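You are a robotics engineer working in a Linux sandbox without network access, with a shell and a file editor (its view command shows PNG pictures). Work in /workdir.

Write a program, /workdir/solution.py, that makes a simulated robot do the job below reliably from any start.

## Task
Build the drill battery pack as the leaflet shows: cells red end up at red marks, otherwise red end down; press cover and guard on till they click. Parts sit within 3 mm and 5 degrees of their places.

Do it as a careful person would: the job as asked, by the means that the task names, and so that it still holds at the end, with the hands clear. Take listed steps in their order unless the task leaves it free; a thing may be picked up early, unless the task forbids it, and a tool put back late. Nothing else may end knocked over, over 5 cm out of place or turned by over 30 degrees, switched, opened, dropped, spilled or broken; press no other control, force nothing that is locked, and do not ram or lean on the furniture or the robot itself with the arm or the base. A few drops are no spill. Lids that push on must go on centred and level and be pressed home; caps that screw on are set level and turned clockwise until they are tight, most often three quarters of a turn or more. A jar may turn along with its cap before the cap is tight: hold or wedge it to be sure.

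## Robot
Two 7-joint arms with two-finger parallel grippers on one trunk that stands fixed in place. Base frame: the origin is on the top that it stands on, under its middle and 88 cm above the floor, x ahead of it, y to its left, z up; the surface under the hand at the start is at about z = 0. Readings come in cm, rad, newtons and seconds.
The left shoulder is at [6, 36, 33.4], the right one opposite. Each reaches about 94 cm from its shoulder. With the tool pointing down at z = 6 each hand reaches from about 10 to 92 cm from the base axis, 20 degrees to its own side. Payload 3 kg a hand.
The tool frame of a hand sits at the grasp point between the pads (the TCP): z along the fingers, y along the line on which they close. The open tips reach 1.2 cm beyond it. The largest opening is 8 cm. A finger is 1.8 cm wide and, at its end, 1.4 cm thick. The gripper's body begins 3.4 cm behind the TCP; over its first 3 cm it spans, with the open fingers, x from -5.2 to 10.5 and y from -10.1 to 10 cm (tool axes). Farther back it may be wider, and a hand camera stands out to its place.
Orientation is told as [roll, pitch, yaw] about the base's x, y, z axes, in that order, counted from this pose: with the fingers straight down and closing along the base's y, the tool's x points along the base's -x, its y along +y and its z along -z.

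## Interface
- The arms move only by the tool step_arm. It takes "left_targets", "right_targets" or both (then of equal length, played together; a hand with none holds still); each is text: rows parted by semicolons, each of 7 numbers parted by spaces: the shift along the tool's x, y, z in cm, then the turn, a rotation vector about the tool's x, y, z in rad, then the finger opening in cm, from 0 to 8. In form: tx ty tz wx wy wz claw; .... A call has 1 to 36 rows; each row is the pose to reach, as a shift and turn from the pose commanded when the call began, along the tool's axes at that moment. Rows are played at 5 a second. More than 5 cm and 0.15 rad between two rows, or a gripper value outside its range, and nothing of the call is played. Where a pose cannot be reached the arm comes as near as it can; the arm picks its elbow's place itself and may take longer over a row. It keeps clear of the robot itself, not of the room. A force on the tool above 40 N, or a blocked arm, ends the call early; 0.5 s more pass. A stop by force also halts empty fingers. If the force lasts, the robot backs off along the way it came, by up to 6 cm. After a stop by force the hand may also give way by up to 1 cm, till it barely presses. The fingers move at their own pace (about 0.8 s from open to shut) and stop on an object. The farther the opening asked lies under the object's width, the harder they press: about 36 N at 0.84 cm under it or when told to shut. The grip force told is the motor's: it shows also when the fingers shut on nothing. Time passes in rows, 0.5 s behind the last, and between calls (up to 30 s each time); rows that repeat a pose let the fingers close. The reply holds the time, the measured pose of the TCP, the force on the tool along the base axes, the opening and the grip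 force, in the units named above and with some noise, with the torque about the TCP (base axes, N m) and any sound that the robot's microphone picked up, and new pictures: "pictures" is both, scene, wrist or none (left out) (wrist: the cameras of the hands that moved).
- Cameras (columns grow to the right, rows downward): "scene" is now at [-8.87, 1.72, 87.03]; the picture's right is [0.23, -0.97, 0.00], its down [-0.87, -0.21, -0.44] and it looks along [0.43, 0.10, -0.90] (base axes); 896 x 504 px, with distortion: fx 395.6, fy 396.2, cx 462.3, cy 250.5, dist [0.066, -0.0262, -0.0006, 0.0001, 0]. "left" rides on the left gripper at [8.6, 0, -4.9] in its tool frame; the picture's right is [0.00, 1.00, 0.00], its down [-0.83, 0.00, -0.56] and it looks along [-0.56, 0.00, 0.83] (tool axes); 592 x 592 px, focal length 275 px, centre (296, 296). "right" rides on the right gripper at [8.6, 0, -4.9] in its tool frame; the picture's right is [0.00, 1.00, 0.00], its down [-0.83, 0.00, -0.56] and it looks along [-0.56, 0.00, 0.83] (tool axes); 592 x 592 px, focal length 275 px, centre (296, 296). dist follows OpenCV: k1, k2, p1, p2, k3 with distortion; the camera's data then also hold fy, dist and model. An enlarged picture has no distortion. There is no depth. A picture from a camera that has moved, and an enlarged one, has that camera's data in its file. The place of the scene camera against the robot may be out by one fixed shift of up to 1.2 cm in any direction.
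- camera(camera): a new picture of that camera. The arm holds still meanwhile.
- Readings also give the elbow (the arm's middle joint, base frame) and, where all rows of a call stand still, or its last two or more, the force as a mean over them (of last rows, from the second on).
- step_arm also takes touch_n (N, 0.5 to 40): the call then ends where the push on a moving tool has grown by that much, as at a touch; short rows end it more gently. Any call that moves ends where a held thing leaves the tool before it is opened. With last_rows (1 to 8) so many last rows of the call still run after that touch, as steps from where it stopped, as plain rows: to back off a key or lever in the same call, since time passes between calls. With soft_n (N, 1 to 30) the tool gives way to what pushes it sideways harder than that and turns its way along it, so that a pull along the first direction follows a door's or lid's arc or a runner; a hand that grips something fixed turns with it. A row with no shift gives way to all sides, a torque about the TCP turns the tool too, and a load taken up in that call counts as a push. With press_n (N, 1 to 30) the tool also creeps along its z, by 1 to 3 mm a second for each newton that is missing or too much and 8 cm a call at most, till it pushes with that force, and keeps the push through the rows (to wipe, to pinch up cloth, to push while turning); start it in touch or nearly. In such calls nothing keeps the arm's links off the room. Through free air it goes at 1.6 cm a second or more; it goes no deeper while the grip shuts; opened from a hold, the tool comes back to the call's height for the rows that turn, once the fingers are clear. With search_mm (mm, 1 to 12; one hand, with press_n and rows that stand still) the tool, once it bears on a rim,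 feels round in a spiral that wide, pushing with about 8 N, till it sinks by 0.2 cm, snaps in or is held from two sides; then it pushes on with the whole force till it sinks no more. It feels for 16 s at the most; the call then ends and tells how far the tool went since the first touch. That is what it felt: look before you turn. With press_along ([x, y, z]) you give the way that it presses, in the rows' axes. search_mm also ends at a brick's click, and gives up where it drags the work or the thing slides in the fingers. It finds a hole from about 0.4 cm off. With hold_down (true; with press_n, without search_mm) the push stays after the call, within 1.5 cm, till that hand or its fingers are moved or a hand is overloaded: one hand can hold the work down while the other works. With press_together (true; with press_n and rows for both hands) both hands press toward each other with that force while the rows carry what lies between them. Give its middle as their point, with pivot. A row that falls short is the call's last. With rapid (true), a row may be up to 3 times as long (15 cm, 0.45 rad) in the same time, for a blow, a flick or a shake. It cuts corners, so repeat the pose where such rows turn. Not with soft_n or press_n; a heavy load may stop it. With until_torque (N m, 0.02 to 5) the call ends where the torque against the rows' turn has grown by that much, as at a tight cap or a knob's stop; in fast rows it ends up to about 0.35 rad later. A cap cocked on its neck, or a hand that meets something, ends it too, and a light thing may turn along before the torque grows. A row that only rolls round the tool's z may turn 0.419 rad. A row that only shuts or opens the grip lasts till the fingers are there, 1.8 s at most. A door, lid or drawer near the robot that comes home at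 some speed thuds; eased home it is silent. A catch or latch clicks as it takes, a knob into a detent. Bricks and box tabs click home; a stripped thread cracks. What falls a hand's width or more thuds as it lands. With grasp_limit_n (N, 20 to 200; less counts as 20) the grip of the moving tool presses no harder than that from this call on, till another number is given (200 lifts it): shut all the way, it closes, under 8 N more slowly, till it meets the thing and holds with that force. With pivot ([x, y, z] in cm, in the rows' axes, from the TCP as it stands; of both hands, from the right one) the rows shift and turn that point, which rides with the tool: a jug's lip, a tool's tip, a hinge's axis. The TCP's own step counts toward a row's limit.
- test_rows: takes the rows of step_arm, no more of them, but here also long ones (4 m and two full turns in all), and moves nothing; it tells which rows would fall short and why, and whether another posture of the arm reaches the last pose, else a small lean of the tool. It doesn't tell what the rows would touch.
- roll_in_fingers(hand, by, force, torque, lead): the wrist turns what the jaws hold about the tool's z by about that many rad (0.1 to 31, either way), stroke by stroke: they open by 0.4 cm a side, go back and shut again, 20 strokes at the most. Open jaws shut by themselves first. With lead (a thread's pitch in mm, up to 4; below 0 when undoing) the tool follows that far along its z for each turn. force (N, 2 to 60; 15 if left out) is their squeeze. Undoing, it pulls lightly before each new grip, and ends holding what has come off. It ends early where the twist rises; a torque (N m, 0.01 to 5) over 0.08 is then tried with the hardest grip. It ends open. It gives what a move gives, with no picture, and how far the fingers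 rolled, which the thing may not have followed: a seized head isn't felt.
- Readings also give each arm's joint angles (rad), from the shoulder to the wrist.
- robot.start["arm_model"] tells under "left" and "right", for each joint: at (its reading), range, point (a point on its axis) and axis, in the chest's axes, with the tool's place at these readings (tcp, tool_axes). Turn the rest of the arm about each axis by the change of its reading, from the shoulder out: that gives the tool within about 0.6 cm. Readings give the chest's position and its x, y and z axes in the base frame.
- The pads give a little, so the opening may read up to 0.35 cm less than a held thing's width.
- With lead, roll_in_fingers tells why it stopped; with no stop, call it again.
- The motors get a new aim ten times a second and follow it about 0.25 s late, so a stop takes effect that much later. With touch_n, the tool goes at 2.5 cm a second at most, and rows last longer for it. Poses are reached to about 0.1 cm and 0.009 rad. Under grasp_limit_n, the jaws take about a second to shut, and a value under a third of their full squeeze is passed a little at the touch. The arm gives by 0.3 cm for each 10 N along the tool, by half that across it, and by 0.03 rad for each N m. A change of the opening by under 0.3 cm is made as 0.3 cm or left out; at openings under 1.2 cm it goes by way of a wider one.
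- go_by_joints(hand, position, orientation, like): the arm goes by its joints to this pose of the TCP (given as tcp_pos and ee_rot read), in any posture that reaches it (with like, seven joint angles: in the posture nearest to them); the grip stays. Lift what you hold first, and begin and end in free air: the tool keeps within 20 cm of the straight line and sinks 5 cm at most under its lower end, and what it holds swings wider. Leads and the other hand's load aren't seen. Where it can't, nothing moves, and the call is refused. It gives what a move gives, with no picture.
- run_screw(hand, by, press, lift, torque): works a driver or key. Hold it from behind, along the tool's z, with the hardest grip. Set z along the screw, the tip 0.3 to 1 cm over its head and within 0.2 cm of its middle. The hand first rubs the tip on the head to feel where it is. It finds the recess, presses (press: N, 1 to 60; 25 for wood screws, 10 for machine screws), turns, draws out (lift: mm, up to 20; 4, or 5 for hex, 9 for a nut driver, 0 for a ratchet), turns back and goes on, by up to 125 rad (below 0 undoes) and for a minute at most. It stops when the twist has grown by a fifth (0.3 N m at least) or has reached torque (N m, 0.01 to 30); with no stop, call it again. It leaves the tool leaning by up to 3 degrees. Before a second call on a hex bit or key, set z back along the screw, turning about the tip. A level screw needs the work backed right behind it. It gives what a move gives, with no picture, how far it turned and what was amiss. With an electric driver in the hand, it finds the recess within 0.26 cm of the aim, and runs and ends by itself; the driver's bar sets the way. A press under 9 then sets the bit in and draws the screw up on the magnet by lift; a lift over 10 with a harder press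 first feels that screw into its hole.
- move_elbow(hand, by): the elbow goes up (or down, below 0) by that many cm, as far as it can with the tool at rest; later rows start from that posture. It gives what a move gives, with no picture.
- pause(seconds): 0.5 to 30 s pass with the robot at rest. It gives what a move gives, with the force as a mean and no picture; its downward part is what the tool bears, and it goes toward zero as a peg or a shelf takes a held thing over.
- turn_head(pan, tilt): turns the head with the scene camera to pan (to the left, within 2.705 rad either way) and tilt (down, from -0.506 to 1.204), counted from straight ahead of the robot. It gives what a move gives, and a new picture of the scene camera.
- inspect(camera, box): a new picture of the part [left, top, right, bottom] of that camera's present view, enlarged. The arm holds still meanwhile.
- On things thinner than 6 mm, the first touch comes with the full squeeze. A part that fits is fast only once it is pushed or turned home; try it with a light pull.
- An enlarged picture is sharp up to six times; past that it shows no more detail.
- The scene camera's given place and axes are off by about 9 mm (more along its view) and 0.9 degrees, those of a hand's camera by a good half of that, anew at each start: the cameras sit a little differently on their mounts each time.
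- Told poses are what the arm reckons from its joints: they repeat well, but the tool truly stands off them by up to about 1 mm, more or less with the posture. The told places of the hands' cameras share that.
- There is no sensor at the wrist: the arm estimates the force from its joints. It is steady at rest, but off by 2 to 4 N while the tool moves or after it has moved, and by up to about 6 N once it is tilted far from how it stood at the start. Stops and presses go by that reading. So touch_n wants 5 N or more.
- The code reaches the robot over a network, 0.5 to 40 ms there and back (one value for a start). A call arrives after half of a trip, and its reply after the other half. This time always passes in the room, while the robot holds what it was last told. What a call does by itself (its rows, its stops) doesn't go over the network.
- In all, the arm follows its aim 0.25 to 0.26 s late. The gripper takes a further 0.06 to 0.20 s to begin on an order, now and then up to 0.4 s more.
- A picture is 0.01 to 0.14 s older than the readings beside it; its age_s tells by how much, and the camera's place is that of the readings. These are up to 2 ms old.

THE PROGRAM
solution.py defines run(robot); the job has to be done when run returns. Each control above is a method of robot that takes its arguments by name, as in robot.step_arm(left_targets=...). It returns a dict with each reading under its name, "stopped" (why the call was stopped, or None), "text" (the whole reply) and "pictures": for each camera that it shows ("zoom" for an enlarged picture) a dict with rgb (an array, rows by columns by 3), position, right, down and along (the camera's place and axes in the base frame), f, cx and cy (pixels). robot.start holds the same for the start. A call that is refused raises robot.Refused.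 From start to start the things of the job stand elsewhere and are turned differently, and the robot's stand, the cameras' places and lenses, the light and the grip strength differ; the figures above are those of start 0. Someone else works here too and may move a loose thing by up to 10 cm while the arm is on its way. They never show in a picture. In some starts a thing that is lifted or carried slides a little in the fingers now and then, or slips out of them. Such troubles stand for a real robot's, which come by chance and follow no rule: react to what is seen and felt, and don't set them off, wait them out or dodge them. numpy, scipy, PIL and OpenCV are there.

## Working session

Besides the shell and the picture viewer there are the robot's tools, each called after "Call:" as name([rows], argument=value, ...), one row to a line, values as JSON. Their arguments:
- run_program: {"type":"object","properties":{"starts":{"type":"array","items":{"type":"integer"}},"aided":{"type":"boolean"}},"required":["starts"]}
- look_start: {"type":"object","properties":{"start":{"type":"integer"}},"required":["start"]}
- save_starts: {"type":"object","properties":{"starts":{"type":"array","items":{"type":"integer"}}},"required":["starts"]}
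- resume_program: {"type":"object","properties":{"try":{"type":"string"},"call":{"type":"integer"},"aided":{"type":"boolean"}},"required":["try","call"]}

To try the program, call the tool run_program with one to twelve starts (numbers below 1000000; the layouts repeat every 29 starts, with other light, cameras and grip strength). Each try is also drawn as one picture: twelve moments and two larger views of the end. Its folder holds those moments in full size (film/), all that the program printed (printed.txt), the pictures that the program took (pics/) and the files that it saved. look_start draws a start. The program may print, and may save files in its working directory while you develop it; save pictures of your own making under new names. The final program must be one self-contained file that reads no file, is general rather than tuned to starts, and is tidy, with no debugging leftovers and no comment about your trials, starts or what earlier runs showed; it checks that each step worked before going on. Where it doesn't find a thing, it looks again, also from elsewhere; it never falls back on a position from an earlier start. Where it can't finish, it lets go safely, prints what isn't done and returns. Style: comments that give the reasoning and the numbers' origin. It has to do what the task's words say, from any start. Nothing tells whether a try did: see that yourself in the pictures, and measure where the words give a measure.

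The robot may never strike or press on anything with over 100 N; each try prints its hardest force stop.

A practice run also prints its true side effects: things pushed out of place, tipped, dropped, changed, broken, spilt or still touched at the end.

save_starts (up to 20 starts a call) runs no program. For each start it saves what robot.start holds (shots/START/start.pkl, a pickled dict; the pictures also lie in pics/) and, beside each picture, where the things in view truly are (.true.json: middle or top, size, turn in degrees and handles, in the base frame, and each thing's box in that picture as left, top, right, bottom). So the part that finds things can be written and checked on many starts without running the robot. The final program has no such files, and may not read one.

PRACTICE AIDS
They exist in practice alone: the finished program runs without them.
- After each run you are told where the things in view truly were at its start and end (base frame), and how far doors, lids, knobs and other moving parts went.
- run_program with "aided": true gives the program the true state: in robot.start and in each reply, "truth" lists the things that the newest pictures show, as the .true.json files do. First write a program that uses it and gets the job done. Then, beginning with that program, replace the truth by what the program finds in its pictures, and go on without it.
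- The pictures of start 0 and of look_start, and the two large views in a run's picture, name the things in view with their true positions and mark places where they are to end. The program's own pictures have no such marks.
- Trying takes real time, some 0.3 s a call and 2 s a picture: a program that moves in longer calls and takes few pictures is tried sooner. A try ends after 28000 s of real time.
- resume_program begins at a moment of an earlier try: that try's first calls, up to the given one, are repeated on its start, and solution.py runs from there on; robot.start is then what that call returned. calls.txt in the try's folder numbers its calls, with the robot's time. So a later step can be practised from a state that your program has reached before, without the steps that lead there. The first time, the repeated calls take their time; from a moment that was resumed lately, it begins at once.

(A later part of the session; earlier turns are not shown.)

```bash
cd /workdir && sed -n 1,330p src/f_job.py
```

```text
# ---------------------------------------------------------------- the job

# Heights of the parts' frames in the finished pack, over the case's top face.
SEATS = {'cell': 0.15, 'plate': 2.3, 'cover': -1.1, 'guard': 6.1}
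# How far over its seat a part is measured in the hand: clear of the pack even if it has slid and tipped.
HOVERS = {'cell': 6, 'plate': 5, 'cover': 11, 'guard': 3}
# A part that stops higher than this over its seat has caught on a rim.
CAUGHT = {'cell': 0.5, 'plate': 0.35, 'cover': 0.9, 'guard': 0.9}
TOUCH = 8                           # N; the force reading wanders by up to 4 N while the tool moves
CLEAR = 16                          # at this height the hand is over all parts, and still under the shoulders
FAR_SIDE = 54                       # behind this x stand tall machines with levers, so swings stay short of it

# Where the hands look from: x and y from the case's middle, z, yaw, pitch. Close-ups of the case
# from three sides calibrate the camera; wide views from both long sides of the board show the parts,
# and slanting ones from its two ends show how high the things behind it are.
FIRST_LOOKS = {'left': [(38, 19, 28, 0, 0.4), (38, 5, 34, 0, 0.4), (38, 32, 38, 0, 0.4)],
               'right': [(36, 2, 30, 0, 0.3), (36, -15, 34, 0, 0.3), (36, 20, 34, 0, 0.3)]}
CLOSE_UPS = {'left': [(9, -5, 17, 0, 0.5), (6, -6, 20, -PI / 2, 0), (7, -3, 20, -PI, 0)],
             'right': [(6, -7, 14, 0, 0.6), (3.6, 0.4, 16, PI / 2, 0), (-0.8, 0, 16, PI, 0)]}
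WIDE_VIEWS = {'left': [(13, 24, 34, -PI, 0.1), (10, 34, 38, -0.7 * PI, 0.2), (8, 28, 36, 0, 0.4), (1, 27, 46, 0, 0.45)],
              'right': [(13, 13, 30, PI, 0.1), (11.5, -5, 30, PI, 0), (10, -26, 30, 0.8 * PI, 0), (0, -22, 38, 0, 0.45),
                        (-2, 8, 38, 0, 0.45)]}
TOP_VIEW = (6, 0, 20, 0, 0.6)       # at this pitch the camera looks straight down


class Lost(Trouble):
    """A part is not where it was thought to be."""


class Job:
    def __init__(self, robot):
        self.robot = robot
        self.arms = self.right, self.left = Arm(robot, 'right'), Arm(robot, 'left')
        self.scene, self.red_up = None, {}              # red_up tells each pocket's mark, by (column, row)
        self.avoid = []                                 # grips that went wrong
        self.unclicked = []                             # parts that are in place but have not clicked

    def other(self, arm):
        return self.left if arm is self.right else self.right

    # -- getting about

    def glide(self, arm, *goals, **options):
        arrived = arm.glide(*goals, **options)
        self.check_load(arm)
        return arrived

    def check_load(self, arm):
        if arm.load and arm.opening < arm.hold.width - 0.7:
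            part, arm.load = arm.load, None
            raise Lost(f'the {part.kind} slipped out of the {arm.side} hand')

    def outfit(self, arm):
        """Points on a hand and on its load, which may have slid, in the tool frame."""
        if not arm.load:
            return np.r_[HAND_POINTS, finger_points(arm.grip)]
        load = apply(arm.hold.frame, skin(arm.load.kind, 0.8))
        return np.r_[HAND_POINTS, finger_points(arm.hold.width), load + (0, 0, 1.5)]

    def way_up(self, arm, height):
        """The poses by which a hand gets to a height: up over the parts, away from the bases, and on."""
        low, porch = max(arm.aim[2, 3], CLEAR), arm.porch(arm.aim)
        return at_height(arm.aim, low), at_height(porch, low), at_height(porch, max(low, height))

    def swing_over(self, arm, goal, joints=None):
        """Lifts the hand and swings it above the goal at the lowest clear height; returns whether there is one."""
        other, points = self.other(arm), self.outfit(arm)
        chart = Chart(self.scene, [arm.load, other.load]) if self.scene else None
        beside = cKDTree(apply(other.tool, self.outfit(other)))

        def clear(first, last, needed):
            path = np.linspace(first, last, 3 + int(14 * abs(last - first).max()))
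            tools = arm.forward(path)[0]
            swept = apply_all(tools, points)
            under_way = np.linalg.norm(tools[:, None, :2, 3] - tools[[0, -1], :2, 3], axis=2).min(1) > 12
            return (not (swept[under_way, :, 0] > FAR_SIDE).any()
                    and (not chart or min(chart.room(swept).min(), chart.room(arm.link_points(path)).min() + 3) >= needed)
                    and beside.query(swept.reshape(-1, 3), distance_upper_bound=2)[0].min() > 2)

        refused, low, porch = set(), max(goal[2, 3], CLEAR), arm.porch(goal)
        for needed, height in product((4, 2), (CLEAR, 22, 30, 40)):
            way, end = self.way_up(arm, height), at_height(porch, max(low, height))
            rising = length(way[-1] - arm.aim) > 0.3
            first, last = arm.posture(way[-1], arm.joints) if rising else arm.joints, arm.posture(end, joints)
            if first is None or last is None or height in refused or not clear(first, last, needed):
                continue
            if rising and not arm.can_glide(*way):
                continue
            arm.parked = False
            if rising and not self.glide(arm, *way, pace=4):
                raise Trouble(f'the {arm.side} hand was stopped on its way up')
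            if not clear(arm.joints, last, needed):     # the arm has chosen another posture than was foreseen
                continue
            arrived = arm.swing(end, last)
            self.check_load(arm)
            if arrived and length(porch - goal) > 0.3:
                arrived = self.glide(arm, at_height(porch, low), at_height(goal, low))
            if arrived:
                return True
            if arrived is not None:
                raise Lost(f'the {arm.side} hand was stopped on its way')
            refused.add(height)
        return False

    def travel(self, arm, goal, joints=None):
        """Brings the hand above the goal. Where one swing would go too wide, it does its turning close to the robot."""
        hub = 34, 0.45 * arm.pivots[0, 1], 38
        stops = [(pose(hub, arm.aim[:3, :3]), arm.joints), (pose(hub, goal[:3, :3]), joints), (pose(hub, DOWN), None)]
        while not self.swing_over(arm, goal, joints):
            if not stops:                               # a straight line always stays narrow, so the next try starts better
                self.glide(arm, *self.way_up(arm, 30), pose(hub, arm.aim[:3, :3]))
                arm.raise_elbow()
                raise Trouble(f'the {arm.side} hand has no clear way')
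            self.swing_over(arm, *stops.pop(0))

    def park(self, arm):
        """Takes an arm high up and out to its own side."""
        if not arm.parked:
            self.travel(arm, tool_pose((28, 1.55 * arm.pivots[0, 1], 48)))
            arm.parked = True

    # -- looking

    def visit(self, arm, spot, origin, lift=0):
        """Goes to a looking place; returns whether it could."""
        x, y, z, yaw, pitch = spot
        self.park(self.other(arm))
        try:
            self.travel(arm, tool_pose((origin[0] + x, origin[1] + y, z + lift), yaw, pitch))
        except Trouble:
            return False
        return True

    def calibrate(self, arm, lift):
        """Finds the case, and from it the camera's mount and white balance. Returns the wide views taken.

        The close-ups give the mount's place. Its roll shows best in the wide views, which lie far apart.
        """
        for spot in FIRST_LOOKS[arm.side]:
            if arm.case is None and self.visit(arm, spot, (0, 0), lift):
                first = arm.look()
                arm.case = find_case(first, (spot[0] - 6, spot[1]), 30)
        if arm.case is None:
            raise Trouble('the case is nowhere to be seen')
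        sightings, misses = [], []

        def sight(view):
            rough = find_case(view, arm.case[:2, 3], 10)
            if rough is not None:
                seen, share = fit_part([view], 'case', rough, [1, 1, 1, 0.1, 0.1, 0.1], (0.5, 0.25, 0.12, 0.08))
                if share > 0.7:
                    sightings.append((view, inverse(view.frame) @ seen))
                    arm.case, miss = calibrate(arm.camera, sightings)
                    misses.append(miss)
            return view

        sight(first)
        close = [sight(arm.look(apply(arm.case, block((-9, 9), (-5, 5), (0, 0), 20))))
                 for spot in CLOSE_UPS[arm.side] if self.visit(arm, spot, arm.case[:2, 3], lift)]
        wide = [first] + [sight(view) for view in self.look_around(arm, lift)]
        if len(close) < 2 or len(sightings) < 4 or misses[-1] > 0.12:
            raise Trouble(f'the {arm.side} camera could not be calibrated')
        colours = mark_colours(close, arm.case)
        self.red_up = {pocket: green < 0.6 * red for pocket, (red, green, _) in colours.items()}
        white = np.median([colour for pocket, colour in colours.items() if not self.red_up[pocket]], axis=0)
        arm.camera.balance = np.float32(white.mean() / white)
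        return wide

    def look_around(self, arm, lift):
        return [arm.look() for spot in WIDE_VIEWS[arm.side] if self.visit(arm, spot, arm.case[:2, 3], lift)]

    def survey(self, lift):
        """The first look at everything. The start pictures count too."""
        for arm in self.arms:
            arm.case, arm.camera = None, Camera()
        views = [arm.view(self.robot.start['pictures'][arm.side]) for arm in self.arms
                 if length(arm.tool[:3, 3] - self.robot.start[arm.side + '_tcp_pos']) < 0.01]
        for arm in self.arms:                           # straight back, away from the machines
            if arm.aim[0, 3] > 40:
                arm.glide(shift(x=38 - arm.aim[0, 3]) @ arm.aim, pace=4)
        for arm in (self.left, self.right):
            views += self.calibrate(arm, lift)
        self.scene = Scene(self.right.case)
        self.find_parts(views, [])

    def find_parts(self, views, known):
        """Finds the loose parts anew, other than the known ones; returns whether none is missing."""
        scene = self.scene
        scene.parts = list(known)
        for kind, count in COUNTS.items():
            scene.find(views, kind, count - sum(part.kind == kind for part in [*scene.packed.values(), *known]))
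        scene.carve(views)
        return len(scene.parts) + len(scene.packed) == sum(COUNTS.values())

    def check_cells(self):
        """Sees from above which pockets are filled rightly, and returns the cells that are upside down."""
        arm, wrong = self.right, []
        if not self.visit(arm, TOP_VIEW, arm.case[:2, 3]):
            raise Trouble('the case cannot be looked into')
        views = [arm.look(apply(arm.case, block((-9, 9), (-5, 5), (0, 3), 20)))]
        for pocket, red_up in self.red_up.items():
            seat = self.seats(pocket)[0]
            upright = shift(*seat[:3, 3])
            # Each end shows its colour in a ring between its contact and its rim. Blur takes up to half of the thin green one.
            green, red = (shown(views, apply(upright, ring((radius + CELL_R) / 2, CELL_HALF)), colour) > 0.3
                          for radius, colour in zip(CONTACT_R, ('green', 'red')))
            self.scene.packed.pop(pocket, None)
            if red if red_up else green:
                self.scene.packed[pocket] = Part('cell', seat)
            elif red or green:
                wrong.append(Part('cell', seat @ turn(x=PI)))
        return wrong

    def look_again(self, failures):
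        """A new survey, from a little higher each time. The second arm joins in if a part is missing or trouble lasts."""
        wrong = [] if 'plate' in self.scene.packed else self.check_cells()
        views = []
        for arm in self.arms:
            views += self.look_around(arm, 2 * (failures - 1))
            if self.find_parts(views, wrong) and failures < 2:
                break

    def find_held(self, viewer, holder):
        """Measures where the holder's part sits in its fingers, for it may have slid and tipped.

        Returns whether the part could be made out.
        """
        kind, tool, held = holder.load.kind, holder.tool, holder.hold.frame
        points = apply(tool @ held, skin(kind, 0.8))
        view = viewer.look(np.r_[points + 1, points - (1, 1, 2)])
        reaches, axes = (0.6, 0.3, 0.15, 0.08), tool[:3, :3]
        if kind == 'guard':
            # It is too small to show how far it has tipped, so it only passes if it has not moved.
            # From so near, glare and shade change its colour too much to go by.
            best = fit_part([view], kind, tool @ held, [0.15, 0.05, 0.15, 0.005, 0.01, 0.005], reaches[1:], axes, coloured=False)
            found = best[1] > 0.8
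        else:
            # Pads that hold it well leave it free only to move along their faces. Mostly it has not moved at all.
            fits = [fit_part([view], kind, tool @ held, [0.5, 0.08, 0.5, 0.01, 0.2, 0.01], reaches[first:], axes) for first in (2, 0)]
            best = fits[int(fits[1][1] > fits[0][1] + 0.02)]
            for sag, across, pivot, along in product((0, 0.15, -0.15), (0, 0.7, -0.7), (0, 0.25, -0.25), (0, 0.7, 1.4)):
                if best[1] < 0.75:
                    guess = tool @ turn(x=sag, y=pivot) @ shift(across, 0, along) @ held
                    fit = fit_part([view], kind, guess, [0.5, 0.3, 0.5, 0.1, 0.2, 0.03], reaches, axes)
                    best = max(best, fit, key=lambda each: each[1])
            found = best[1] > 0.5
        if found:
            holder.hold = holder.hold._replace(frame=inverse(tool) @ best[0])
        return found

    # -- taking and leaving

    def reach(self, part, stand):
        """Looks at a part from just above, in case it has been moved, and brings the fingers down beside it."""
        arm, hold = stand.arm, stand.hold
        self.park(self.other(arm))
        self.travel(arm, shift(z=6) @ stand.tool, stand.joints)
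        arm.grip = hold.opening
        if not arm.glide(shift(z=6) @ stand.tool, hold=1):
            raise Trouble(f'the {arm.side} hand did not get above the {part.kind}')
        view = arm.look()
        frame, share = self.scene.refit(view, part)
        if share < 0.5 or length(frame[:3, 3] - part.frame[:3, 3]) > 0.9:
            raise Lost(f'the {part.kind} is not where it was')
        taken = frame @ inverse(part.frame) @ stand.tool @ hold.frame
        part.frame = frame
        self.scene.carve([view])
        stand = best_stand(arm, hold, [taken], arm.grip, Chart(self.scene))
        if not stand.arm or not arm.can_glide(shift(z=5) @ stand.tool, stand.tool):
            raise Trouble(f'there is no room to take the {part.kind} this way')
        if not arm.glide(shift(z=5) @ stand.tool, stand.tool, pace=1, hold=1, touch_n=TOUCH):
            raise Lost(f'the {arm.side} hand touched something on its way to the {part.kind}')

    def shove(self, part, stand, move):
        """Pushes a part aside, slowly so that it does not roll on."""
        arm = stand.arm
        self.avoid.append((arm.side, stand.tool))
        self.reach(part, stand)
        start, way = arm.aim, unit(move)
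        arm.glide(shift(*move + way * RUN_UP) @ start, pace=0.25, hold=1, touch_n=TOUCH)
        part.frame = shift(*way * max((arm.tool - start)[:3, 3] @ way - RUN_UP, 0)) @ part.frame
        if not arm.glide(shift(*-way) @ arm.aim, shift(*-way) @ shift(z=6) @ arm.aim, pace=1):
            raise Lost(f'the {arm.side} hand did not get clear of the {part.kind}')
        self.avoid.pop()

    def grasp(self, arm, part, hold):
        arm.set_grip(0)
        over = 0.2                                      # the pads give, so the opening reads low rather than high
        if part.kind == 'guard' and hold.gap >= LOOSE:  # it may stay askew, up to its diagonal, and slip square later
            hold, over = hold._replace(width=2 * min(GUARD_HALF)), 1.6
        elif part.kind == 'guard' and abs(arm.opening - hold.width) > 0.22:
            # Its sides differ by only 0.4, so the fingers tell better than a picture which they have.
            hold = hold._replace(frame=hold.frame @ turn(z=PI / 2), width=2 * sum(GUARD_HALF) - hold.width)
        if not -0.4 < arm.opening - hold.width < over:
            arm.set_grip(hold.opening)
            raise Lost(f'the {arm.side} hand did not get hold of the {part.kind}')
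        arm.load, arm.hold, arm.first_hold = part, hold, hold

    def draw_out(self, arm):
        """Takes the load out sideways where it cannot go straight up."""
        raised = shift(z=BOARD_TOP + 0.3) @ arm.aim
        move = sidestep(raised, arm.hold, arm.load.kind, Chart(self.scene, [arm.load]))
        if move.any() and not self.glide(arm, raised, shift(*move) @ raised, pace=0.5, touch_n=TOUCH):
            raise Trouble(f'the {arm.load.kind} touched something on its way out')

    def let_go(self, arm, retreat, gap):
        part, arm.load = arm.load, None
        part.frame = arm.tool @ arm.hold.frame
        arm.set_grip(max(arm.hold.width, arm.opening) + gap)
        if not arm.glide(retreat, pace=2):
            raise Lost(f'the {arm.side} hand did not get clear of the {part.kind}')

    def hand_over(self, giver):
        """Passes a cell to the other hand, which takes it by its free end."""
        taker, part = self.other(giver), giver.load
        for give, take in meetings(giver, taker, Chart(self.scene, [part]))[:8]:
            try:
                self.park(taker)
                self.travel(giver, give.tool, give.joints)
                self.travel(taker, take.tool @ shift(z=-7), take.joints)
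                break
            except Lost:
                raise
            except Trouble:
                continue
        else:
            raise Trouble('the hands cannot meet')
        taker.grip = take.hold.opening
```

```bash
cd /workdir && sed -n 331,620p src/f_job.py; cat src/dev_hooks.py
```

```text
        if not (self.glide(giver, give.tool) and taker.glide(take.tool @ shift(z=-5), hold=1)):
            raise Trouble('the hands did not meet')
        planned = give.tool @ giver.hold.frame
        if not self.find_held(taker, giver):
            taker.glide(take.tool @ shift(z=-7))
            raise Trouble(f'the cell cannot be made out in the {giver.side} hand')
        tool = giver.tool @ giver.hold.frame @ inverse(planned) @ take.tool
        try:
            if not taker.glide(tool @ shift(z=-3), tool, pace=0.6, hold=1, touch_n=TOUCH):
                raise Trouble('the taking hand touched something')
            self.grasp(taker, part, take.hold)
        except Trouble:
            taker.glide(tool @ shift(z=-7))
            raise
        self.let_go(giver, giver.aim @ shift(z=-7), WIDE)
        self.park(giver)

    def stand_for(self, arm, goals):
        """The best stand for setting the load down at one of the goals."""
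        # The last 0.3 cm are left to touch, so fingertips that come a little low are no obstacle.
        stand = best_stand(arm, arm.hold, shift(z=0.3) @ np.array(goals), arm.hold.width + NARROW / 2, Chart(self.scene, [arm.load]))
        if not stand.arm:
            raise Trouble(f'the {arm.side} hand has no room to set the {arm.load.kind} down')
        return stand._replace(tool=shift(z=-0.3) @ stand.tool)

    def hover(self, arm, above):
        if not self.glide(arm, at_height(above, max(arm.aim[2, 3], above[2, 3])), above):
            raise Trouble(f'the {arm.side} hand did not get the {arm.load.kind} above its place')

    def bring_above(self, arm, goals):
        """Carries the load over the best of the goals and returns the tool's pose for setting it exactly there."""
        kind, trim = arm.load.kind, arm.case @ inverse(self.scene.case)     # each arm has its own small errors of place
        self.park(self.other(arm))
        stand = self.stand_for(arm, goals)
        self.travel(arm, shift(z=HOVERS[kind]) @ stand.tool, stand.joints)
        for _ in range(3):                              # a part that hangs loosely tips again when it is righted
            self.hover(arm, shift(z=HOVERS[kind]) @ trim @ stand.tool)
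            if not self.find_held(arm, arm):
                raise Trouble(f'the {kind} cannot be made out in the {arm.side} hand')
            last, stand = stand, self.stand_for(arm, [stand.tool @ stand.hold.frame])
            if length(between(last.tool, stand.tool) * (1, 1, 1, 8, 8, 8)) < 0.6:
                return trim @ stand.tool
        raise Trouble(f'the {kind} does not stay put in the {arm.side} hand')

    def lower(self, arm, tool):
        """Lowers the load to a pose of the tool, or until it touches; returns how far above it stopped."""
        self.glide(arm, at_height(tool, arm.aim[2, 3] - 0.5), shift(z=-0.15) @ tool, pace=0.45, touch_n=TOUCH)
        return arm.tool[2, 3] - tool[2, 3]

    def set_aside(self, arm, goals):
        """Sets the load down on bare wood, by touch."""
        self.park(self.other(arm))
        try:
            stand = self.stand_for(arm, goals)
        except Trouble:                                 # it has slid into an awkward hold, and the wood will right it
            arm.hold = arm.first_hold
            stand = self.stand_for(arm, goals)
        self.travel(arm, shift(z=5) @ stand.tool, stand.joints)
        self.hover(arm, shift(z=5) @ stand.tool)
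        if self.lower(arm, stand.tool) > 2.5:           # more than any slide accounts for
            raise Lost(f'the {arm.load.kind} met something before it was down')
        self.let_go(arm, shift(z=5) @ arm.aim, WIDE)

    def seats(self, step):
        """The poses of a part that finish a step."""
        case = self.scene.case
        if step in self.red_up:
            column, row = step
            return spun(case @ shift(column * PITCH, row * ROW, SEATS['cell']) @ turn(x=0 if self.red_up[step] else PI), 4)
        if step == 'guard':
            return spun(case @ shift(TOWER_X, 0, SEATS[step]), 2)
        return [case @ shift(z=SEATS[step])]

    def fit_in(self, arm, step):
        """Lowers the load into its seat by touch, feeling for the way in where it catches."""
        part, clicks = arm.load, arm.clicks
        for _ in range(3):
            tool = self.bring_above(arm, self.seats(step))
            if self.lower(arm, tool) > CAUGHT[part.kind]:
                arm.push(10, 3, search_mm=3)
                self.check_load(arm)
            if arm.tool[2, 3] - tool[2, 3] < CAUGHT[part.kind]:
                break
        else:
            raise Trouble(f'the {part.kind} does not go in')
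        fast = step in ('cover', 'guard') and self.press_home(arm, clicks)
        self.let_go(arm, at_height(arm.aim, max(CLEAR, arm.aim[2, 3] + 6)), NARROW)
        if part.kind != 'cell' and not fast:            # the cells are looked at together
            self.confirm(arm, part)
        self.scene.parts.remove(part)
        self.scene.packed[step] = Part(part.kind, self.seats(step)[0])
        if step in ('cover', 'guard') and not fast:
            self.unclicked.append(step)
            self.press_on_top(step)

    def press_home(self, arm, clicks):
        """Presses harder and harder until there is one more click than so many; returns whether there is."""
        for force in (20, 30, 30):
            if arm.clicks == clicks:
                arm.push(force, 8)
        if arm.clicks == clicks:                        # 30 N is the most to be asked for; each further mm adds 3 N
            arm.glide(shift(z=-0.25) @ arm.aim, pace=0.05, hold=3)
        arm.push(3, 8)                                  # else the hand would spring down when it lets go
        return arm.clicks > clicks

    def press_on_top(self, kind):
        """Presses a part home with shut fingertips, which cannot slide along it as a grip can."""
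        x, top = (-1, COVER_TOP) if kind == 'cover' else (0, GUARD_TOP)     # beside the cover's chimney
        spot = self.scene.packed[kind].frame @ tool_pose((x, 0, top + TIP + 3))
        chart = Chart(self.scene)
        stand = min((best_stand(arm, Hold(np.eye(4), 0, 0, 0), spun(spot, 4), 0, chart) for arm in self.arms),
                    key=lambda each: each.cost)
        if not stand.arm:
            raise Trouble(f'no hand can press on the {kind}')
        arm, clicks = stand.arm, stand.arm.clicks
        self.park(self.other(arm))
        self.travel(arm, stand.tool, stand.joints)
        arm.set_grip(0)
        fast = arm.glide(stand.tool) and self.lower(arm, shift(z=-3) @ stand.tool) < 1.5 and self.press_home(arm, clicks)
        arm.glide(shift(z=3) @ stand.tool)
        if not fast:
            raise Trouble(f'the {kind} does not click')
        self.unclicked.remove(kind)

    def confirm(self, arm, part):
        """Looks whether a part that has been let go sits at its place, rather than on a pin or a rim."""
        seat, view = arm.case @ inverse(self.scene.case) @ self.seats(part.kind)[0], arm.look()
        frame, share = seat, 0.0
        for rise, lean in ((0, 0), (1, 0), (0.5, 0.07), (0.5, -0.07), (2, 0)):
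            if share < 0.7:
                fit = fit_part([view], part.kind, seat @ shift(z=rise) @ turn(y=lean), [0.3, 0.3, 0.3, 0.05, 0.05, 0.05],
                               (0.6, 0.3, 0.15, 0.1))
                frame, share = max((frame, share), fit, key=lambda each: each[1])
        if share < 0.5 and shown([view], apply(seat, probes(part.kind, -0.3)), SHAPES[part.kind][0][5]) < 0.3:
            raise Lost(f'the {part.kind} is not on the pack')
        if share > 0.6 and length(between(seat, frame) * (1, 1, 1, 5, 5, 5)) > CAUGHT[part.kind] + 0.15:
            part.frame = frame
            raise Trouble(f'the {part.kind} sits askew')

    # -- the steps

    def fetch(self, route):
        """Takes a route's part into the hand that is to set it down, and returns that arm."""
        _, part, pick, place = route
        self.avoid.append((pick.arm.side, pick.tool))
        self.reach(part, pick)
        self.grasp(pick.arm, part, pick.hold)
        self.draw_out(pick.arm)
        if place.arm is not pick.arm:
            self.hand_over(pick.arm)
        self.avoid.pop()
        return place.arm

    def plan(self, scene, parts, step, limit=WORST_COST):
        """The best route for a step, or None; and the free spots, if it first leads to one of those.

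        Only the guard is easier to take for such a detour, as any grip will do for it then.
        """
        direct = best_route(self.arms, scene, parts, self.seats(step), self.avoid, limit)
        limit = (direct.cost if direct else limit) - DETOUR_COST
        if limit > 0 and (step == 'guard' or not direct):
            spots = free_spots(self.arms, scene, parts[0])
            aside = best_route(self.arms, scene, parts, spots, self.avoid, limit, exact=False)
            if aside:
                return aside._replace(cost=aside.cost + DETOUR_COST), spots
        return direct, None

    def plan_shove(self, parts, step):
        """The shove that opens the best route for a step, or None."""
        best, limit = None, WORST_COST
        for part in parts:
            frame = part.frame
            for stand, move in shoves(self.arms, self.scene, part, self.avoid):
                part.frame = shift(*move) @ frame
                route, _ = self.plan(self.scene, [part], step, limit - stand.cost)
                part.frame = frame
                if route:
                    best, limit = (part, stand, move), stand.cost + route.cost
        return best

    def move_out(self, part, spots, limit=WORST_COST):
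        """Takes a part to one of the spots, if that costs less than the limit."""
        route = best_route(self.arms, self.scene, [part], spots, self.avoid, limit, exact=False)
        if route:
            self.set_aside(self.fetch(route), spots)

    def free_tucked(self):
        """Moves out what lies under something, for the hand needs the room over the empty case to draw it back."""
        chart = Chart(self.scene, self.scene.parts)
        for part in self.scene.parts:
            points = apply(part.frame, skin(part.kind, 0.8))
            if headroom(points, points[:, 2].max() + 2, chart) < 3 and not self.scene.inside(JIG, part.frame[:3, 3]):
                self.move_out(part, free_spots(self.arms, self.scene, part, lying=True))

    def free_guard(self):
        """Moves the guard to an open spot beforehand, if the covered pack would stand in the hand's way."""
        for guard in [part for part in self.scene.parts if part.kind == 'guard']:
            later = copy(self.scene)
            later.packed = {**later.packed, 'cover': Part('cover', self.seats('cover')[0])}
            spots = free_spots(self.arms, later, guard)
            later.parts = [guard]
            route, _ = self.plan(later, [guard], 'guard')
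            self.move_out(guard, spots, (route.cost if route else WORST_COST) - DETOUR_COST - 1)    # it has to gain something

    def do(self, step):
        """Puts one part into the pack. One that lies awkwardly is first shoved aside or set down better."""
        kind = 'cell' if step in self.red_up else step
        for _ in range(5):
            parts = [part for part in self.scene.parts if part.kind == kind]
            if not parts:
                raise Lost(f'there is no {kind} to be seen')
            parts = [part for part in parts if self.scene.inside(JIG, part.frame[:3, 3], -1)] or parts  # those are in the way
            route, spots = self.plan(self.scene, parts, step)
            shove = not route and self.plan_shove(parts, step)      # the last resort, for the part may turn instead of moving
            if shove:
                self.shove(*shove)
            elif not route:
                raise Lost(f'no hand can take the {kind}')
            elif spots:
                self.set_aside(self.fetch(route), spots)
            else:
                return self.fit_in(self.fetch(route), step)
        raise Trouble(f'the {kind} cannot be brought to the pack')

    def steps_left(self):
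        """The leaflet's steps that are not done: back row, front row, plate, cover, guard."""
        back = int(np.sign(self.scene.case[0, 1]))      # the row that is farther from the robot
        steps = [(column, row) for row in (back, -back) for column in range(-2, 3)] + ['plate', 'cover', 'guard']
        return [step for step in steps if step not in self.scene.packed]

    def build(self):
        """Works through the steps. After a trouble, what is held is put down and what is lost is looked for."""
        failures, lost = 0, False
        for _ in range(60):                             # the 13 steps, with plenty of repeats
            try:
                if not self.scene:
                    self.survey(2 * failures)
                for arm in self.arms:
                    if arm.load:
                        self.set_aside(arm, free_spots(self.arms, self.scene, arm.load, lying=True))
                if lost:
                    self.look_again(failures)
                    lost = False
                if not self.scene.packed and failures < 4:
                    self.free_tucked()
                if self.steps_left()[0] == 'plate':
                    if self.check_cells() or self.steps_left()[0] != 'plate':
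                        raise Lost('a cell is not in its pocket as marked')
                    if failures < 4:
                        self.free_guard()
                self.do(self.steps_left()[0])
                failures = 0
            except (Trouble, self.robot.Refused) as trouble:
                failures, lost = failures + 1, bool(self.scene) and (lost or isinstance(trouble, Lost))
                print(f'Trouble: {trouble}.')
            if failures == 8 or self.scene and not self.steps_left():
                break

    def withdraw(self, arm):
        """Leaves the hand empty and clear. A part that is still held goes down on whatever is under it."""
        try:
            if arm.load:
                start = arm.aim
                self.lower(arm, at_height(start, TIP))
                self.let_go(arm, start, WIDE)
            self.park(arm)
        except (Trouble, self.robot.Refused) as trouble:
            print(f'Trouble: {trouble}.')

    def report(self):
        if not self.scene:
            return 'Not done: the whole pack.'
        left = self.steps_left()
        cells = sum(step in self.red_up for step in left)
        missing = ([f'{cells} of the cells'] * (cells > 0) + [f'the {step}' for step in left[cells:]]
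                   + [f"the {kind}'s click" for kind in self.unclicked])
        return f"Not done: {', '.join(missing)}." if missing else 'The pack is built.'


def run(robot):
    job = Job(robot)
    job.build()
    for arm in job.arms:
        job.withdraw(arm)
    print(job.report())


# ======== dev hooks
import pickle, time, traceback
np.set_printoptions(precision=3, suppress=True, linewidth=200)
LOG = open('log.txt', 'w')
def log(*a): print(*a, file=LOG, flush=True)
def pk(v): return (dict(rgb=v.raw, f=v.focal, cx=v.centre[0]+.5, cy=v.centre[1]+.5), v.tool, v.opening, v.camera.mount, v.camera.balance)
class Spy:
    def __init__(s, r): s.r, s.n, s.t, s.pics = r, 0, 0, 0
    def __getattr__(s, name):
        a = getattr(s.r, name)
        if name in ('start', 'Refused'): return a
        def f(**k):
            s.n += 1
            try: r = a(**k)
            except s.r.Refused as e:
                s.n -= 1; log('  %s REFUSED %s' % (name, str(e)[:100]), k.get('hand'), np.round(k.get('position', 0), 1), np.round(k.get('orientation', 0), 2), np.round(k.get('like', 0), 1)); raise
            s.t = r.get('time', s.t)
            odd = [l for l in r['text'].split('\n') if not l.startswith(('left_', 'right_', 'time', 'chest', 'head', 'truth', 'left joints allow', 'right joints allow', 'hardest', 'stops so far', 'every row'))]
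            if name in ('step_arm', 'go_by_joints'):
                h = k.get('hand') or ('left' if 'left_targets' in k else 'right')
                log('  #%d %.1f %s %s' % (s.n, s.t, name[:4], h[0]), np.round(r[h+'_tcp_pos'], 2), 'o%.2f' % r[h+'_opening'], 'F', r[h+'_contact_force'], 'q', np.round(r[h+'_joint angles'], 1), {x: y for x, y in k.items() if x.endswith(('_n', '_mm'))} or '', ' | '.join(odd)[:700 if 'press_n' in k else 200])
            elif name == 'test_rows' and odd: log('  #%d' % s.n, name, ' | '.join(odd)[:200])
            elif name != 'test_rows': log('  #%d %s' % (s.n, name))
            return r
        return f
def wrap(cls, name, before=None, after=None):
    old = getattr(cls, name)
    def f(s, *a, **k):
        if before: before(s, *a)
        r = old(s, *a, **k)
        if after: after(s, r, *a)
        return r
    setattr(cls, name, f)
def d_stand(s): return '%s c%.1f tilt%.2f yaw%.0f' % (s.arm.side[0], s.cost, np.arccos(np.clip(-s.tool[2, 2], -1, 1)), np.degrees(np.arctan2(-s.tool[1, 0], -s.tool[0, 0])))
def dump(job):
    st = dict(arms=[dict(mount=a.camera.mount, balance=a.camera.balance, case=a.case, parked=a.parked) for a in job.arms], red_up=job.red_up, hues=job.scene.hues, others=job.scene.others,
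              parts=[(p.kind, p.frame) for p in job.scene.parts], done={k: (p.kind, p.frame) for k, p in job.scene.packed.items()}, free=np.packbits(job.scene.free))
    pickle.dump(st, open('state%03d.pkl' % job.robot.n, 'wb'))
wrap(Job, 'do', lambda s, step: (log('STEP', step, 'after call', s.robot.n, 'cpu %.0f' % time.process_time()), dump(s) if step in ((-2, 1), 'plate', 'cover', 'guard') else 0))
wrap(Job, 'fetch', lambda s, r: log(' route %.1f' % r.cost, r.part.kind, r.part.frame[:3, 3].round(1), r.part.frame[:3, 2].round(2), d_stand(r.pick), 'gap', r.pick.hold.gap, '->', d_stand(r.place)))
wrap(Job, 'shove', lambda s, part, stand, move: log(' SHOVE', part.kind, part.frame[:3, 3], d_stand(stand), stand.tool[:3, 3], stand.tool[:3, 1], move))
wrap(Job, 'set_aside', lambda s, *a: log(' ASIDE'))
wrap(Job, 'confirm', lambda s, *a: LAST.update(share=0, n=0), lambda s, r, arm, part: log('  confirm %.2f (%d)' % (LAST['share'], LAST['n']), LAST['frame'][:3, 3]-s.seats(part.kind)[0][:3, 3]))
wrap(Job, 'press_home', None, lambda s, r, *a: log('  press_home', r))
wrap(Job, 'find_parts', lambda s, views, known: pickle.dump([pk(v) for v in views], open('views%03d.pkl' % s.robot.n, 'wb')), lambda s, r, views, known: log(' found', r, [(p.kind[:2], *p.frame[:2, 3].round(1).tolist(), round(float(p.frame[2, 2]), 2)) for p in s.scene.parts]))
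wrap(Job, 'calibrate', None, lambda s, r, arm, lift: log(' cal', arm.side, arm.case[:3, 3], heading(arm.case), between(pose(CAMERA_PLACE, CAMERA_AXES), arm.camera.mount)))
wrap(Scene, 'refit', None, lambda s, r, view, part: log('  refit %.2f' % r[1], r[0][:3, 3]-part.frame[:3, 3], between(part.frame, r[0])[3:]))
_fit = fit_part
LAST = {}
def fit_part(views, kind, *a, **k):
    r = _fit(views, kind, *a, **k); LAST['share'] = max(LAST.get('share', 0), r[1]); LAST['n'] = LAST.get('n', 0)+1; LAST['view'] = views[-1] if views else None; LAST['frame'] = r[0]; return r
def _held_before(s, viewer, holder): LAST.update(hold=holder.hold.frame, share=0, n=0)
def _held(s, r, viewer, holder):
    log('  held %.2f (%d)' % (LAST['share'], LAST['n']), holder.hold.frame[:3, 3]-LAST['hold'][:3, 3], Rotation.from_matrix(holder.hold.frame[:3, :3]@LAST['hold'][:3, :3].T).as_rotvec())
    if holder.load.kind != 'cell' or LAST['share'] < .75: pickle.dump((pk(LAST['view']), holder.load.kind, holder.tool@holder.hold.frame), open('held%03d.pkl' % s.robot.n, 'wb'))
wrap(Job, 'find_held', _held_before, _held)
wrap(Job, 'lower', None, lambda s, r, arm, tool: log('  lowered %.2f' % r, between(tool, arm.tool)))
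wrap(Arm, 'push', None, lambda s, r, *a: log('  pushed', r, 'part z %.2f' % ((s.tool@s.hold.frame)[2, 3]-s.case[2, 3]), s.reply[s.side+'_torque']))
_shown = shown
def _cc(s):
    def shown2(*a):
        r = _shown(*a); LAST['cc'].append(round(float(r), 2)); return r
    LAST['cc'] = []; globals()['shown'] = shown2
def _cc2(s, r): globals()['shown'] = _shown; log('  cells', LAST['cc'], len(r))
wrap(Job, 'check_cells', _cc, _cc2)
_init = Trouble.__init__
def _tr(s, *a): log(' TROUBLE', *a); Exception.__init__(s, *a)
Trouble.__init__ = _tr
STATE = None
def restore(job, st):
    for a, e in zip(job.arms, st['arms']): a.camera.mount, a.camera.balance, a.case, a.parked = e['mount'], e['balance'], e['case'], e['parked']
    sc = job.scene = Scene(job.right.case); job.red_up = st['red_up']; sc.hues, sc.others = st['hues'], st['others']
    sc.free = np.unpackbits(st['free'])[:sc.free.size].reshape(sc.free.shape).astype(bool)
    sc.parts = [Part(*p) for p in st['parts']]; sc.packed = {k: Part(*p) for k, p in st['done'].items()}
_run = run
def run(robot):
    try: _run(Spy(robot))
    except Exception: log(traceback.format_exc()); raise
    log('END cpu %.0f' % time.process_time())

def resumed(robot, start, state):
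    full = pickle.load(open('/workdir/shots/%d/start.pkl' % (start % 29), 'rb'))
    log('start keys', [k for k in full if k not in robot.start], list(robot.start['pictures']))
    for k in full: robot.start.setdefault(k, full[k])
    robot.start['pictures'] = full['pictures']
    job = Job(Spy(robot)); restore(job, pickle.load(open('/workdir/runs/' + state, 'rb')))
    return job
```

```bash
cd /workdir && cat t_find2.py; cat t_plan.py; cat t_why2.py; ls tmp/st runs/033_start177 | head -80
```

```text
# t_find2.py RUN... : mid-job surveys again, with the pack as the log tells
from t_find import *
import re
for run in sys.argv[1:]:
    d='runs/'+run; st=pickle.load(open(sorted(glob.glob(d+'/state*.pkl'))[0],'rb')); case=st['arms'][0]['case']
    steps=[(int(m.group(2)),m.group(1)) for m in re.finditer(r'STEP (.*) after call (\d+)',open(d+'/log.txt').read())]
    fs=sorted(glob.glob(d+'/views*.pkl'))[1:]
    for f in fs[:4]+fs[4:][-2:]:
        n=int(f[-7:-4]); done=list(dict.fromkeys(s for c,s in steps if c<n))[:-1]; sc=Scene(case)
        for s in done:
            if s[0]=='(': c,r=eval(s); sc.packed[c,r]=Part('cell',case@shift(c*PITCH,r*ROW,.15))
            else: sc.packed[s]=Part(s,case@shift(z={'plate':2.3,'cover':-1.1}[s]))
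        vs=[unpk(t) for t in pickle.load(open(f,'rb'))]; SH.clear(); t0=time.time()
        for kind,k in COUNTS.items(): sc.find(vs,kind,k-sum(p.kind==kind for p in sc.packed.values()))
        print(run[4:],n,len(vs),'%.0fs'%(time.time()-t0),'miss',13-len(sc.packed)-len(sc.parts),[(p.kind[:2],*p.frame[:3,3].round(1).tolist(),round(float(p.frame[2,2]),2),round(max([x[2] for x in SH if x[1] is p.frame]),2)) for p in sc.parts if p.kind=='guard' or p.kind=='cell' and not p.upright],flush=True)
# offline planning of the whole job from a state pkl (uses Job.do with stubs)
from t_meet import *
exec(open('/workdir/src/f_job.py').read())
def desc(s):
    z=s.tool[:3,2]; return '%s c%.1f tilt%.2f yaw%.0f%s'%(s.arm.side[0].upper(),s.cost,np.arccos(np.clip(-z[2],-1,1)),np.degrees(np.arctan2(-s.tool[1,0],-s.tool[0,0])),'' if s.hold.gap==WIDE else ' gap%.1f'%s.hold.gap)
def plan_all(k,sc,thr=4):
    r=Rb(); r.start=pickle.load(open(f'shots/{k%29}/start.pkl','rb')); job=Job(r); job.scene=sc; arms=job.arms
    job.red_up={(c,r):(c%2==0)==(r<0) for r in (1,-1) for c in range(-2,3)}; t0=time.time(); txt=[]; T=[t0]; cur={}
    def dt(): T.append(time.time()); return T[-1]-T[-2]
    def fetch(route):
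        cost,part,pick,place=route; extra=''; d=dt()
        if pick.arm is not place.arm:
            pick.arm.hold=pick.hold; m=meetings(pick.arm,place.arm,Chart(sc)); extra=' meet %d %.1f'%(len(m),m[0][0].cost+m[0][1].cost if m else -1)
        mv=sidestep(shift(z=1.2)@pick.tool,pick.hold,part.kind,Chart(sc,[part]))
        if mv.any(): extra+=' SIDE %s'%mv.round(1)
        if mv.any() or cost-2.5*(pick.arm is not place.arm)>thr or 'meet 0' in extra: txt.append('   %.1f %s (%.0f,%.0f%s) %s -> %s%s [%.0fs]'%(cost,part.kind,*part.frame[:2,3],'' if part.upright else ' lying',desc(pick),desc(place),extra,d))
        part.frame=place.tool@place.hold.frame; place.arm.aim=place.tool; cur['p']=part; dt(); return place.arm
    def fit_in(arm,step): sc.parts.remove(cur['p']); sc.packed[step]=cur['p']
    def aside(arm,spots): txt.append('     aside at %s'%cur['p'].frame[:3,3].round(1))
    def shove(part,stand,way): txt.append('   SHOVE %s %s by %s %s tcp %s [%.0fs]'%(part.kind,part.frame[:3,3].round(1),way.round(2),desc(stand),(stand.tool[:3,3].round(1),stand.tool[:3,1].round(2)),dt())); part.frame=shift(*way)@part.frame
    job.fetch,job.fit_in,job.set_aside,job.shove=fetch,fit_in,aside,shove
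    for step in job.steps_left():
        if not sc.packed: job.free_tucked(); txt.append('   -- %.0fs'%dt())
        if step=='plate': job.free_guard(); txt.append('   -- %.0fs'%dt())
        try: job.do(step)
        except Trouble as e: txt.append('   FAIL %s %s'%(step,e))
    print(k%29,'%.0fs'%(time.time()-t0)); print('\n'.join(txt),flush=True)
if __name__=='__main__':
    for f in sys.argv[1:]:
        if f.isdigit(): f=f'tmp/st/start{f}/state.pkl'
        sc=scene_of(f); k=int(f.split('start')[1].split('/')[0])
        plan_all(k,sc)
# t_why2.py K x y : best options for the part near x,y, with the room of each piece of the hand
from t_plan import *
N=np.cumsum([0]+[len(block((-1.9, 1.9), (-10.1, 10.1), (-3.4, -3.4), 0.8))])
def pieces():
    P=HAND_POINTS; cam=(P[:,0]>3.3)&(P[:,2]>-10); box=(P[:,0]<-1.95)&(abs(P[:,1])<1.7)&(P[:,2]>-8.1)&(P[:,0]!=-2.4)&(P[:,0]!=-3.2); fl=P[:,2]<-10.1
    return dict(cam=P[cam],box=P[box],flange=P[fl],body=P[~cam&~box&~fl])
def why(sc,part,arms,top=14):
    ch=Chart(sc); rows=[]; PC=pieces()
    for h in holds(part):
        fr,ex=alike(part,h); tools=np.array(fr)@inverse(h.frame)
        f=ch.room(apply_all(tools,finger_points(h.opening)),0); R={n:ch.room(apply_all(tools,p)) for n,p in PC.items()}
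        for k in range(len(tools)):
            r=[int(R[n][k]) for n in PC]
            rows.append((h.cost+ex[k]+min(FINGER_COSTS[f[k]],20)+min(HAND_COSTS[min(r)],20)+10*sum(x==0 for x in r),h,tools[k],f[k],r,ex[k]))
    rows.sort(key=lambda r:r[0]); n=0
    for c,h,t,f,r,ex in rows[:400]:
        out=[]
        for a in arms:
            j=a.posture(t); out.append('%s crowd %.1f strain %s link %s'%(a.side[0],a.crowding(t[None])[0],None if j is None else round(float(a.strain(j[None])[0]),1),None if j is None else ch.room(a.link_points(j[None]))[0]))
        if t[2,2]>0: continue
        print('%.1f hold %.1f+%.1f gap %.1f'%(c,h.cost,ex,h.gap),t[:3,3].round(1),'z',t[:3,2].round(2),'x',t[:3,0].round(1),'fing',f,dict(zip(PC,r)),' | '.join(out)); n+=1
        if n>=top: break
if __name__=='__main__':
    k=sys.argv[1]; sc=scene_of(f'tmp/st/start{k}/state.pkl' if k.isdigit() else k); x,y=map(float,sys.argv[2:4]); arms=arms_for(int(k if k.isdigit() else k.split('start')[1].split('/')[0]))
    part=min(sc.parts,key=lambda p:length(p.frame[:2,3]-(x,y)))
    if len(sys.argv)>4: sc.parts=[part]
    why(sc,part,arms)
runs/033_start177:
calls.txt
film
film.png
held260.pkl
held277.pkl
log.txt
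pics
printed.txt
solution.py
state080.pkl
state246.pkl
state264.pkl
state283.pkl
state293.pkl
state313.pkl
state335.pkl
state357.pkl
state379.pkl
state401.pkl
state423.pkl
views040.pkl
views070.pkl
views080.pkl
views293.pkl
views303.pkl
views313.pkl
views325.pkl
views335.pkl
views347.pkl
views357.pkl
views369.pkl
views379.pkl
views391.pkl
views401.pkl
views413.pkl
views423.pkl

tmp/st:
start0
start113
start118
start119
start124
start136
start2
start30
start32
start34
start35
start36
start37
start38
start39
start40
start42
start43
start48
start49
start51
start52
start55
start56
start57
start60
start84
start89
```

```bash
cd /workdir && grep -v '^  #' runs/033_start177/log.txt | tail -50 | cut -c1-220; echo; grep -v '^  #' runs/033_start188/log.txt | tail -30 | cut -c1-220
```

```text
 route 4.8 cell [32.3 44.8  3.1] [ 0. -0.  1.] l c1.4 tilt0.45 yaw-44 gap 1.4 -> l c2.6 tilt0.45 yaw-90
  refit 0.82 [-0.044  0.015  0.01 ] [-0.    -0.     0.001]
  held 0.86 (2) [ 0.103  0.001 -0.076] [-0.005 -0.006 -0.003]
  lowered 0.09 [ 0.054  0.022 -0.075 -0.001 -0.002 -0.001]
  cells [0.0, 0.94, 0.74, 0.0, 0.86, 0.0, 0.0, 0.94, 0.0, 0.94, 0.9, 0.0, 0.9, 0.0, 0.0, 0.94, 0.0, 0.94, 0.74, 0.0] 0
STEP plate after call 246 cpu 67
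 route 2.3 plate [ 22.8 -16.4   0.9] [0. 0. 1.] l c1.9 tilt0.25 yaw178 gap 1.4 -> l c0.2 tilt0.25 yaw0
  refit 0.81 [-0.015  0.082 -0.046] [-0.002  0.002 -0.002]
  held 0.76 (60) [-0.059 -0.01   0.097] [ 0.001 -0.003 -0.005]
  lowered -0.07 [ 0.006  0.026  0.074 -0.001 -0.003 -0.005]
  confirm 0.93 (1) [ 0.048  0.029 -0.133]
STEP cover after call 264 cpu 70
 route 1.4 cover [37.9 -6.1  0.9] [-0. -0.  1.] r c0.8 tilt0.00 yaw173 gap 1.4 -> r c0.6 tilt0.00 yaw0
  refit 0.91 [-0.015  0.028 -0.036] [-0.     0.002 -0.   ]
  held 0.96 (2) [-0.085 -0.007 -0.028] [-0.001 -0.001  0.   ]
  lowered 0.05 [-0.029  0.014 -0.05  -0.001  0.001  0.   ]
  pushed None part z -1.07 [0.24, 0.21, 0.06]
  pushed None part z -1.20 [0.04, 0.28, 0.03]
  pushed None part z -1.19 [0.23, 0.17, 0.01]
  press_home True
STEP guard after call 283 cpu 71
 TROUBLE no hand can take the guard
 found True [('gu', 45.0, 16.2, 1.0)]
STEP guard after call 293 cpu 85
 TROUBLE no hand can take the guard
 found True [('gu', 63.3, 6.5, 1.0)]
 found True [('gu', 45.0, 16.2, 1.0)]
STEP guard after call 313 cpu 110
 TROUBLE no hand can take the guard
 found True [('gu', 45.0, 16.2, 1.0)]
 found False []
STEP guard after call 335 cpu 139
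 TROUBLE there is no guard to be seen
 found True [('gu', 45.0, 16.2, 1.0)]
 found True [('gu', 45.1, 16.2, 1.0)]
STEP guard after call 357 cpu 146
 TROUBLE no hand can take the guard
 found True [('gu', 45.0, 16.2, 1.0)]
 found True [('gu', 45.1, 16.2, 1.0)]
STEP guard after call 379 cpu 163
 TROUBLE no hand can take the guard
 found True [('gu', 45.0, 16.2, 1.0)]
 found True [('gu', 45.1, 16.2, 1.0)]
STEP guard after call 401 cpu 180
 TROUBLE no hand can take the guard
 found True [('gu', 45.0, 16.2, 1.0)]
 found True [('gu', 45.1, 16.2, 1.0)]
STEP guard after call 423 cpu 196
 TROUBLE no hand can take the guard
END cpu 208

 TROUBLE the cell is not where it was
  cells [0.0, 0.94, 0.44, 0.0, 0.76, 0.0, 0.0, 0.94, 0.0, 0.94, 0.66, 0.0, 0.79, 0.0, 0.0, 0.94, 0.0, 0.0, 0.67, 0.0] 0
 found False [('co', 37.5, -9.3, 1.0), ('pl', 19.6, -11.1, 1.0), ('gu', 20.5, 29.7, 0.92)]
 found True [('co', 37.5, -9.3, 1.0), ('pl', 19.6, -11.1, 1.0), ('gu', 20.5, 29.7, 0.92), ('ce', 36.0, 27.1, -1.0)]
STEP (2, -1) after call 461 cpu 110
 route 10.4 cell [36.  27.1  3. ] [ 0. -0. -1.] r c6.2 tilt0.00 yaw90 gap 1.4 -> l c1.7 tilt0.00 yaw-90
  refit 0.28 [ 0.183 -0.119  0.   ] [ 0.    -0.    -0.001]
 TROUBLE the cell is not where it was
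  cells [0.0, 0.94, 0.71, 0.0, 0.95, 0.0, 0.0, 0.94, 0.0, 0.94, 0.74, 0.0, 0.95, 0.0, 0.0, 0.94, 0.0, 0.0, 0.74, 0.0] 0
 found True [('co', 37.5, -9.3, 1.0), ('pl', 19.6, -11.1, 1.0), ('gu', 20.6, 29.7, 0.91), ('ce', 36.1, 27.1, -1.0)]
 found True [('co', 37.5, -9.3, 1.0), ('pl', 19.6, -11.1, 1.0), ('gu', 20.6, 29.7, 0.91), ('ce', 35.9, 27.1, -1.0)]
STEP (2, -1) after call 490 cpu 118
 route 10.8 cell [35.9 27.1  3.1] [-0. -0. -1.] l c7.0 tilt0.25 yaw-90 gap 1.4 -> r c1.1 tilt0.00 yaw-90
  refit 0.17 [-0.031 -0.15   0.002] [ 0.     0.    -0.004]
 TROUBLE the cell is not where it was
  cells [0.0, 0.94, 0.5, 0.0, 0.87, 0.0, 0.0, 0.94, 0.0, 0.94, 0.68, 0.0, 0.9, 0.0, 0.0, 0.94, 0.0, 0.0, 0.68, 0.0] 0
 found False [('co', 37.5, -9.3, 1.0), ('pl', 19.6, -11.1, 1.0), ('gu', 20.5, 29.7, 0.93)]
 found True [('co', 37.5, -9.3, 1.0), ('pl', 19.6, -11.1, 1.0), ('gu', 20.5, 29.7, 0.92), ('ce', 36.0, 27.0, -1.0)]
STEP (2, -1) after call 519 cpu 129
 route 12.6 cell [36. 27.  3.] [ 0.  0. -1.] r c8.5 tilt0.00 yaw-90 gap 1.4 -> l c1.7 tilt0.00 yaw-90
  refit 0.11 [-0.14  -0.394  0.002] [0. 0. 0.]
 TROUBLE the cell is not where it was
  cells [0.0, 0.94, 0.59, 0.0, 0.87, 0.0, 0.0, 0.94, 0.0, 0.94, 0.7, 0.0, 0.91, 0.0, 0.0, 0.94, 0.0, 0.0, 0.7, 0.0] 0
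 found True [('co', 37.5, -9.3, 1.0), ('pl', 19.6, -11.1, 1.0), ('gu', 20.5, 29.7, 0.92), ('ce', 36.0, 27.0, -1.0)]
 found True [('co', 37.5, -9.3, 1.0), ('pl', 19.6, -11.1, 1.0), ('gu', 20.5, 29.7, 0.92), ('ce', 35.9, 27.0, -1.0)]
STEP (2, -1) after call 548 cpu 140
 route 13.0 cell [35.9 27.   3.1] [-0.  0. -1.] l c9.1 tilt0.25 yaw75 gap 1.4 -> r c1.1 tilt0.00 yaw-90
  refit 0.26 [ 0.081  0.022 -0.001] [ 0.     0.001 -0.003]
 TROUBLE the cell is not where it was
END cpu 141
```

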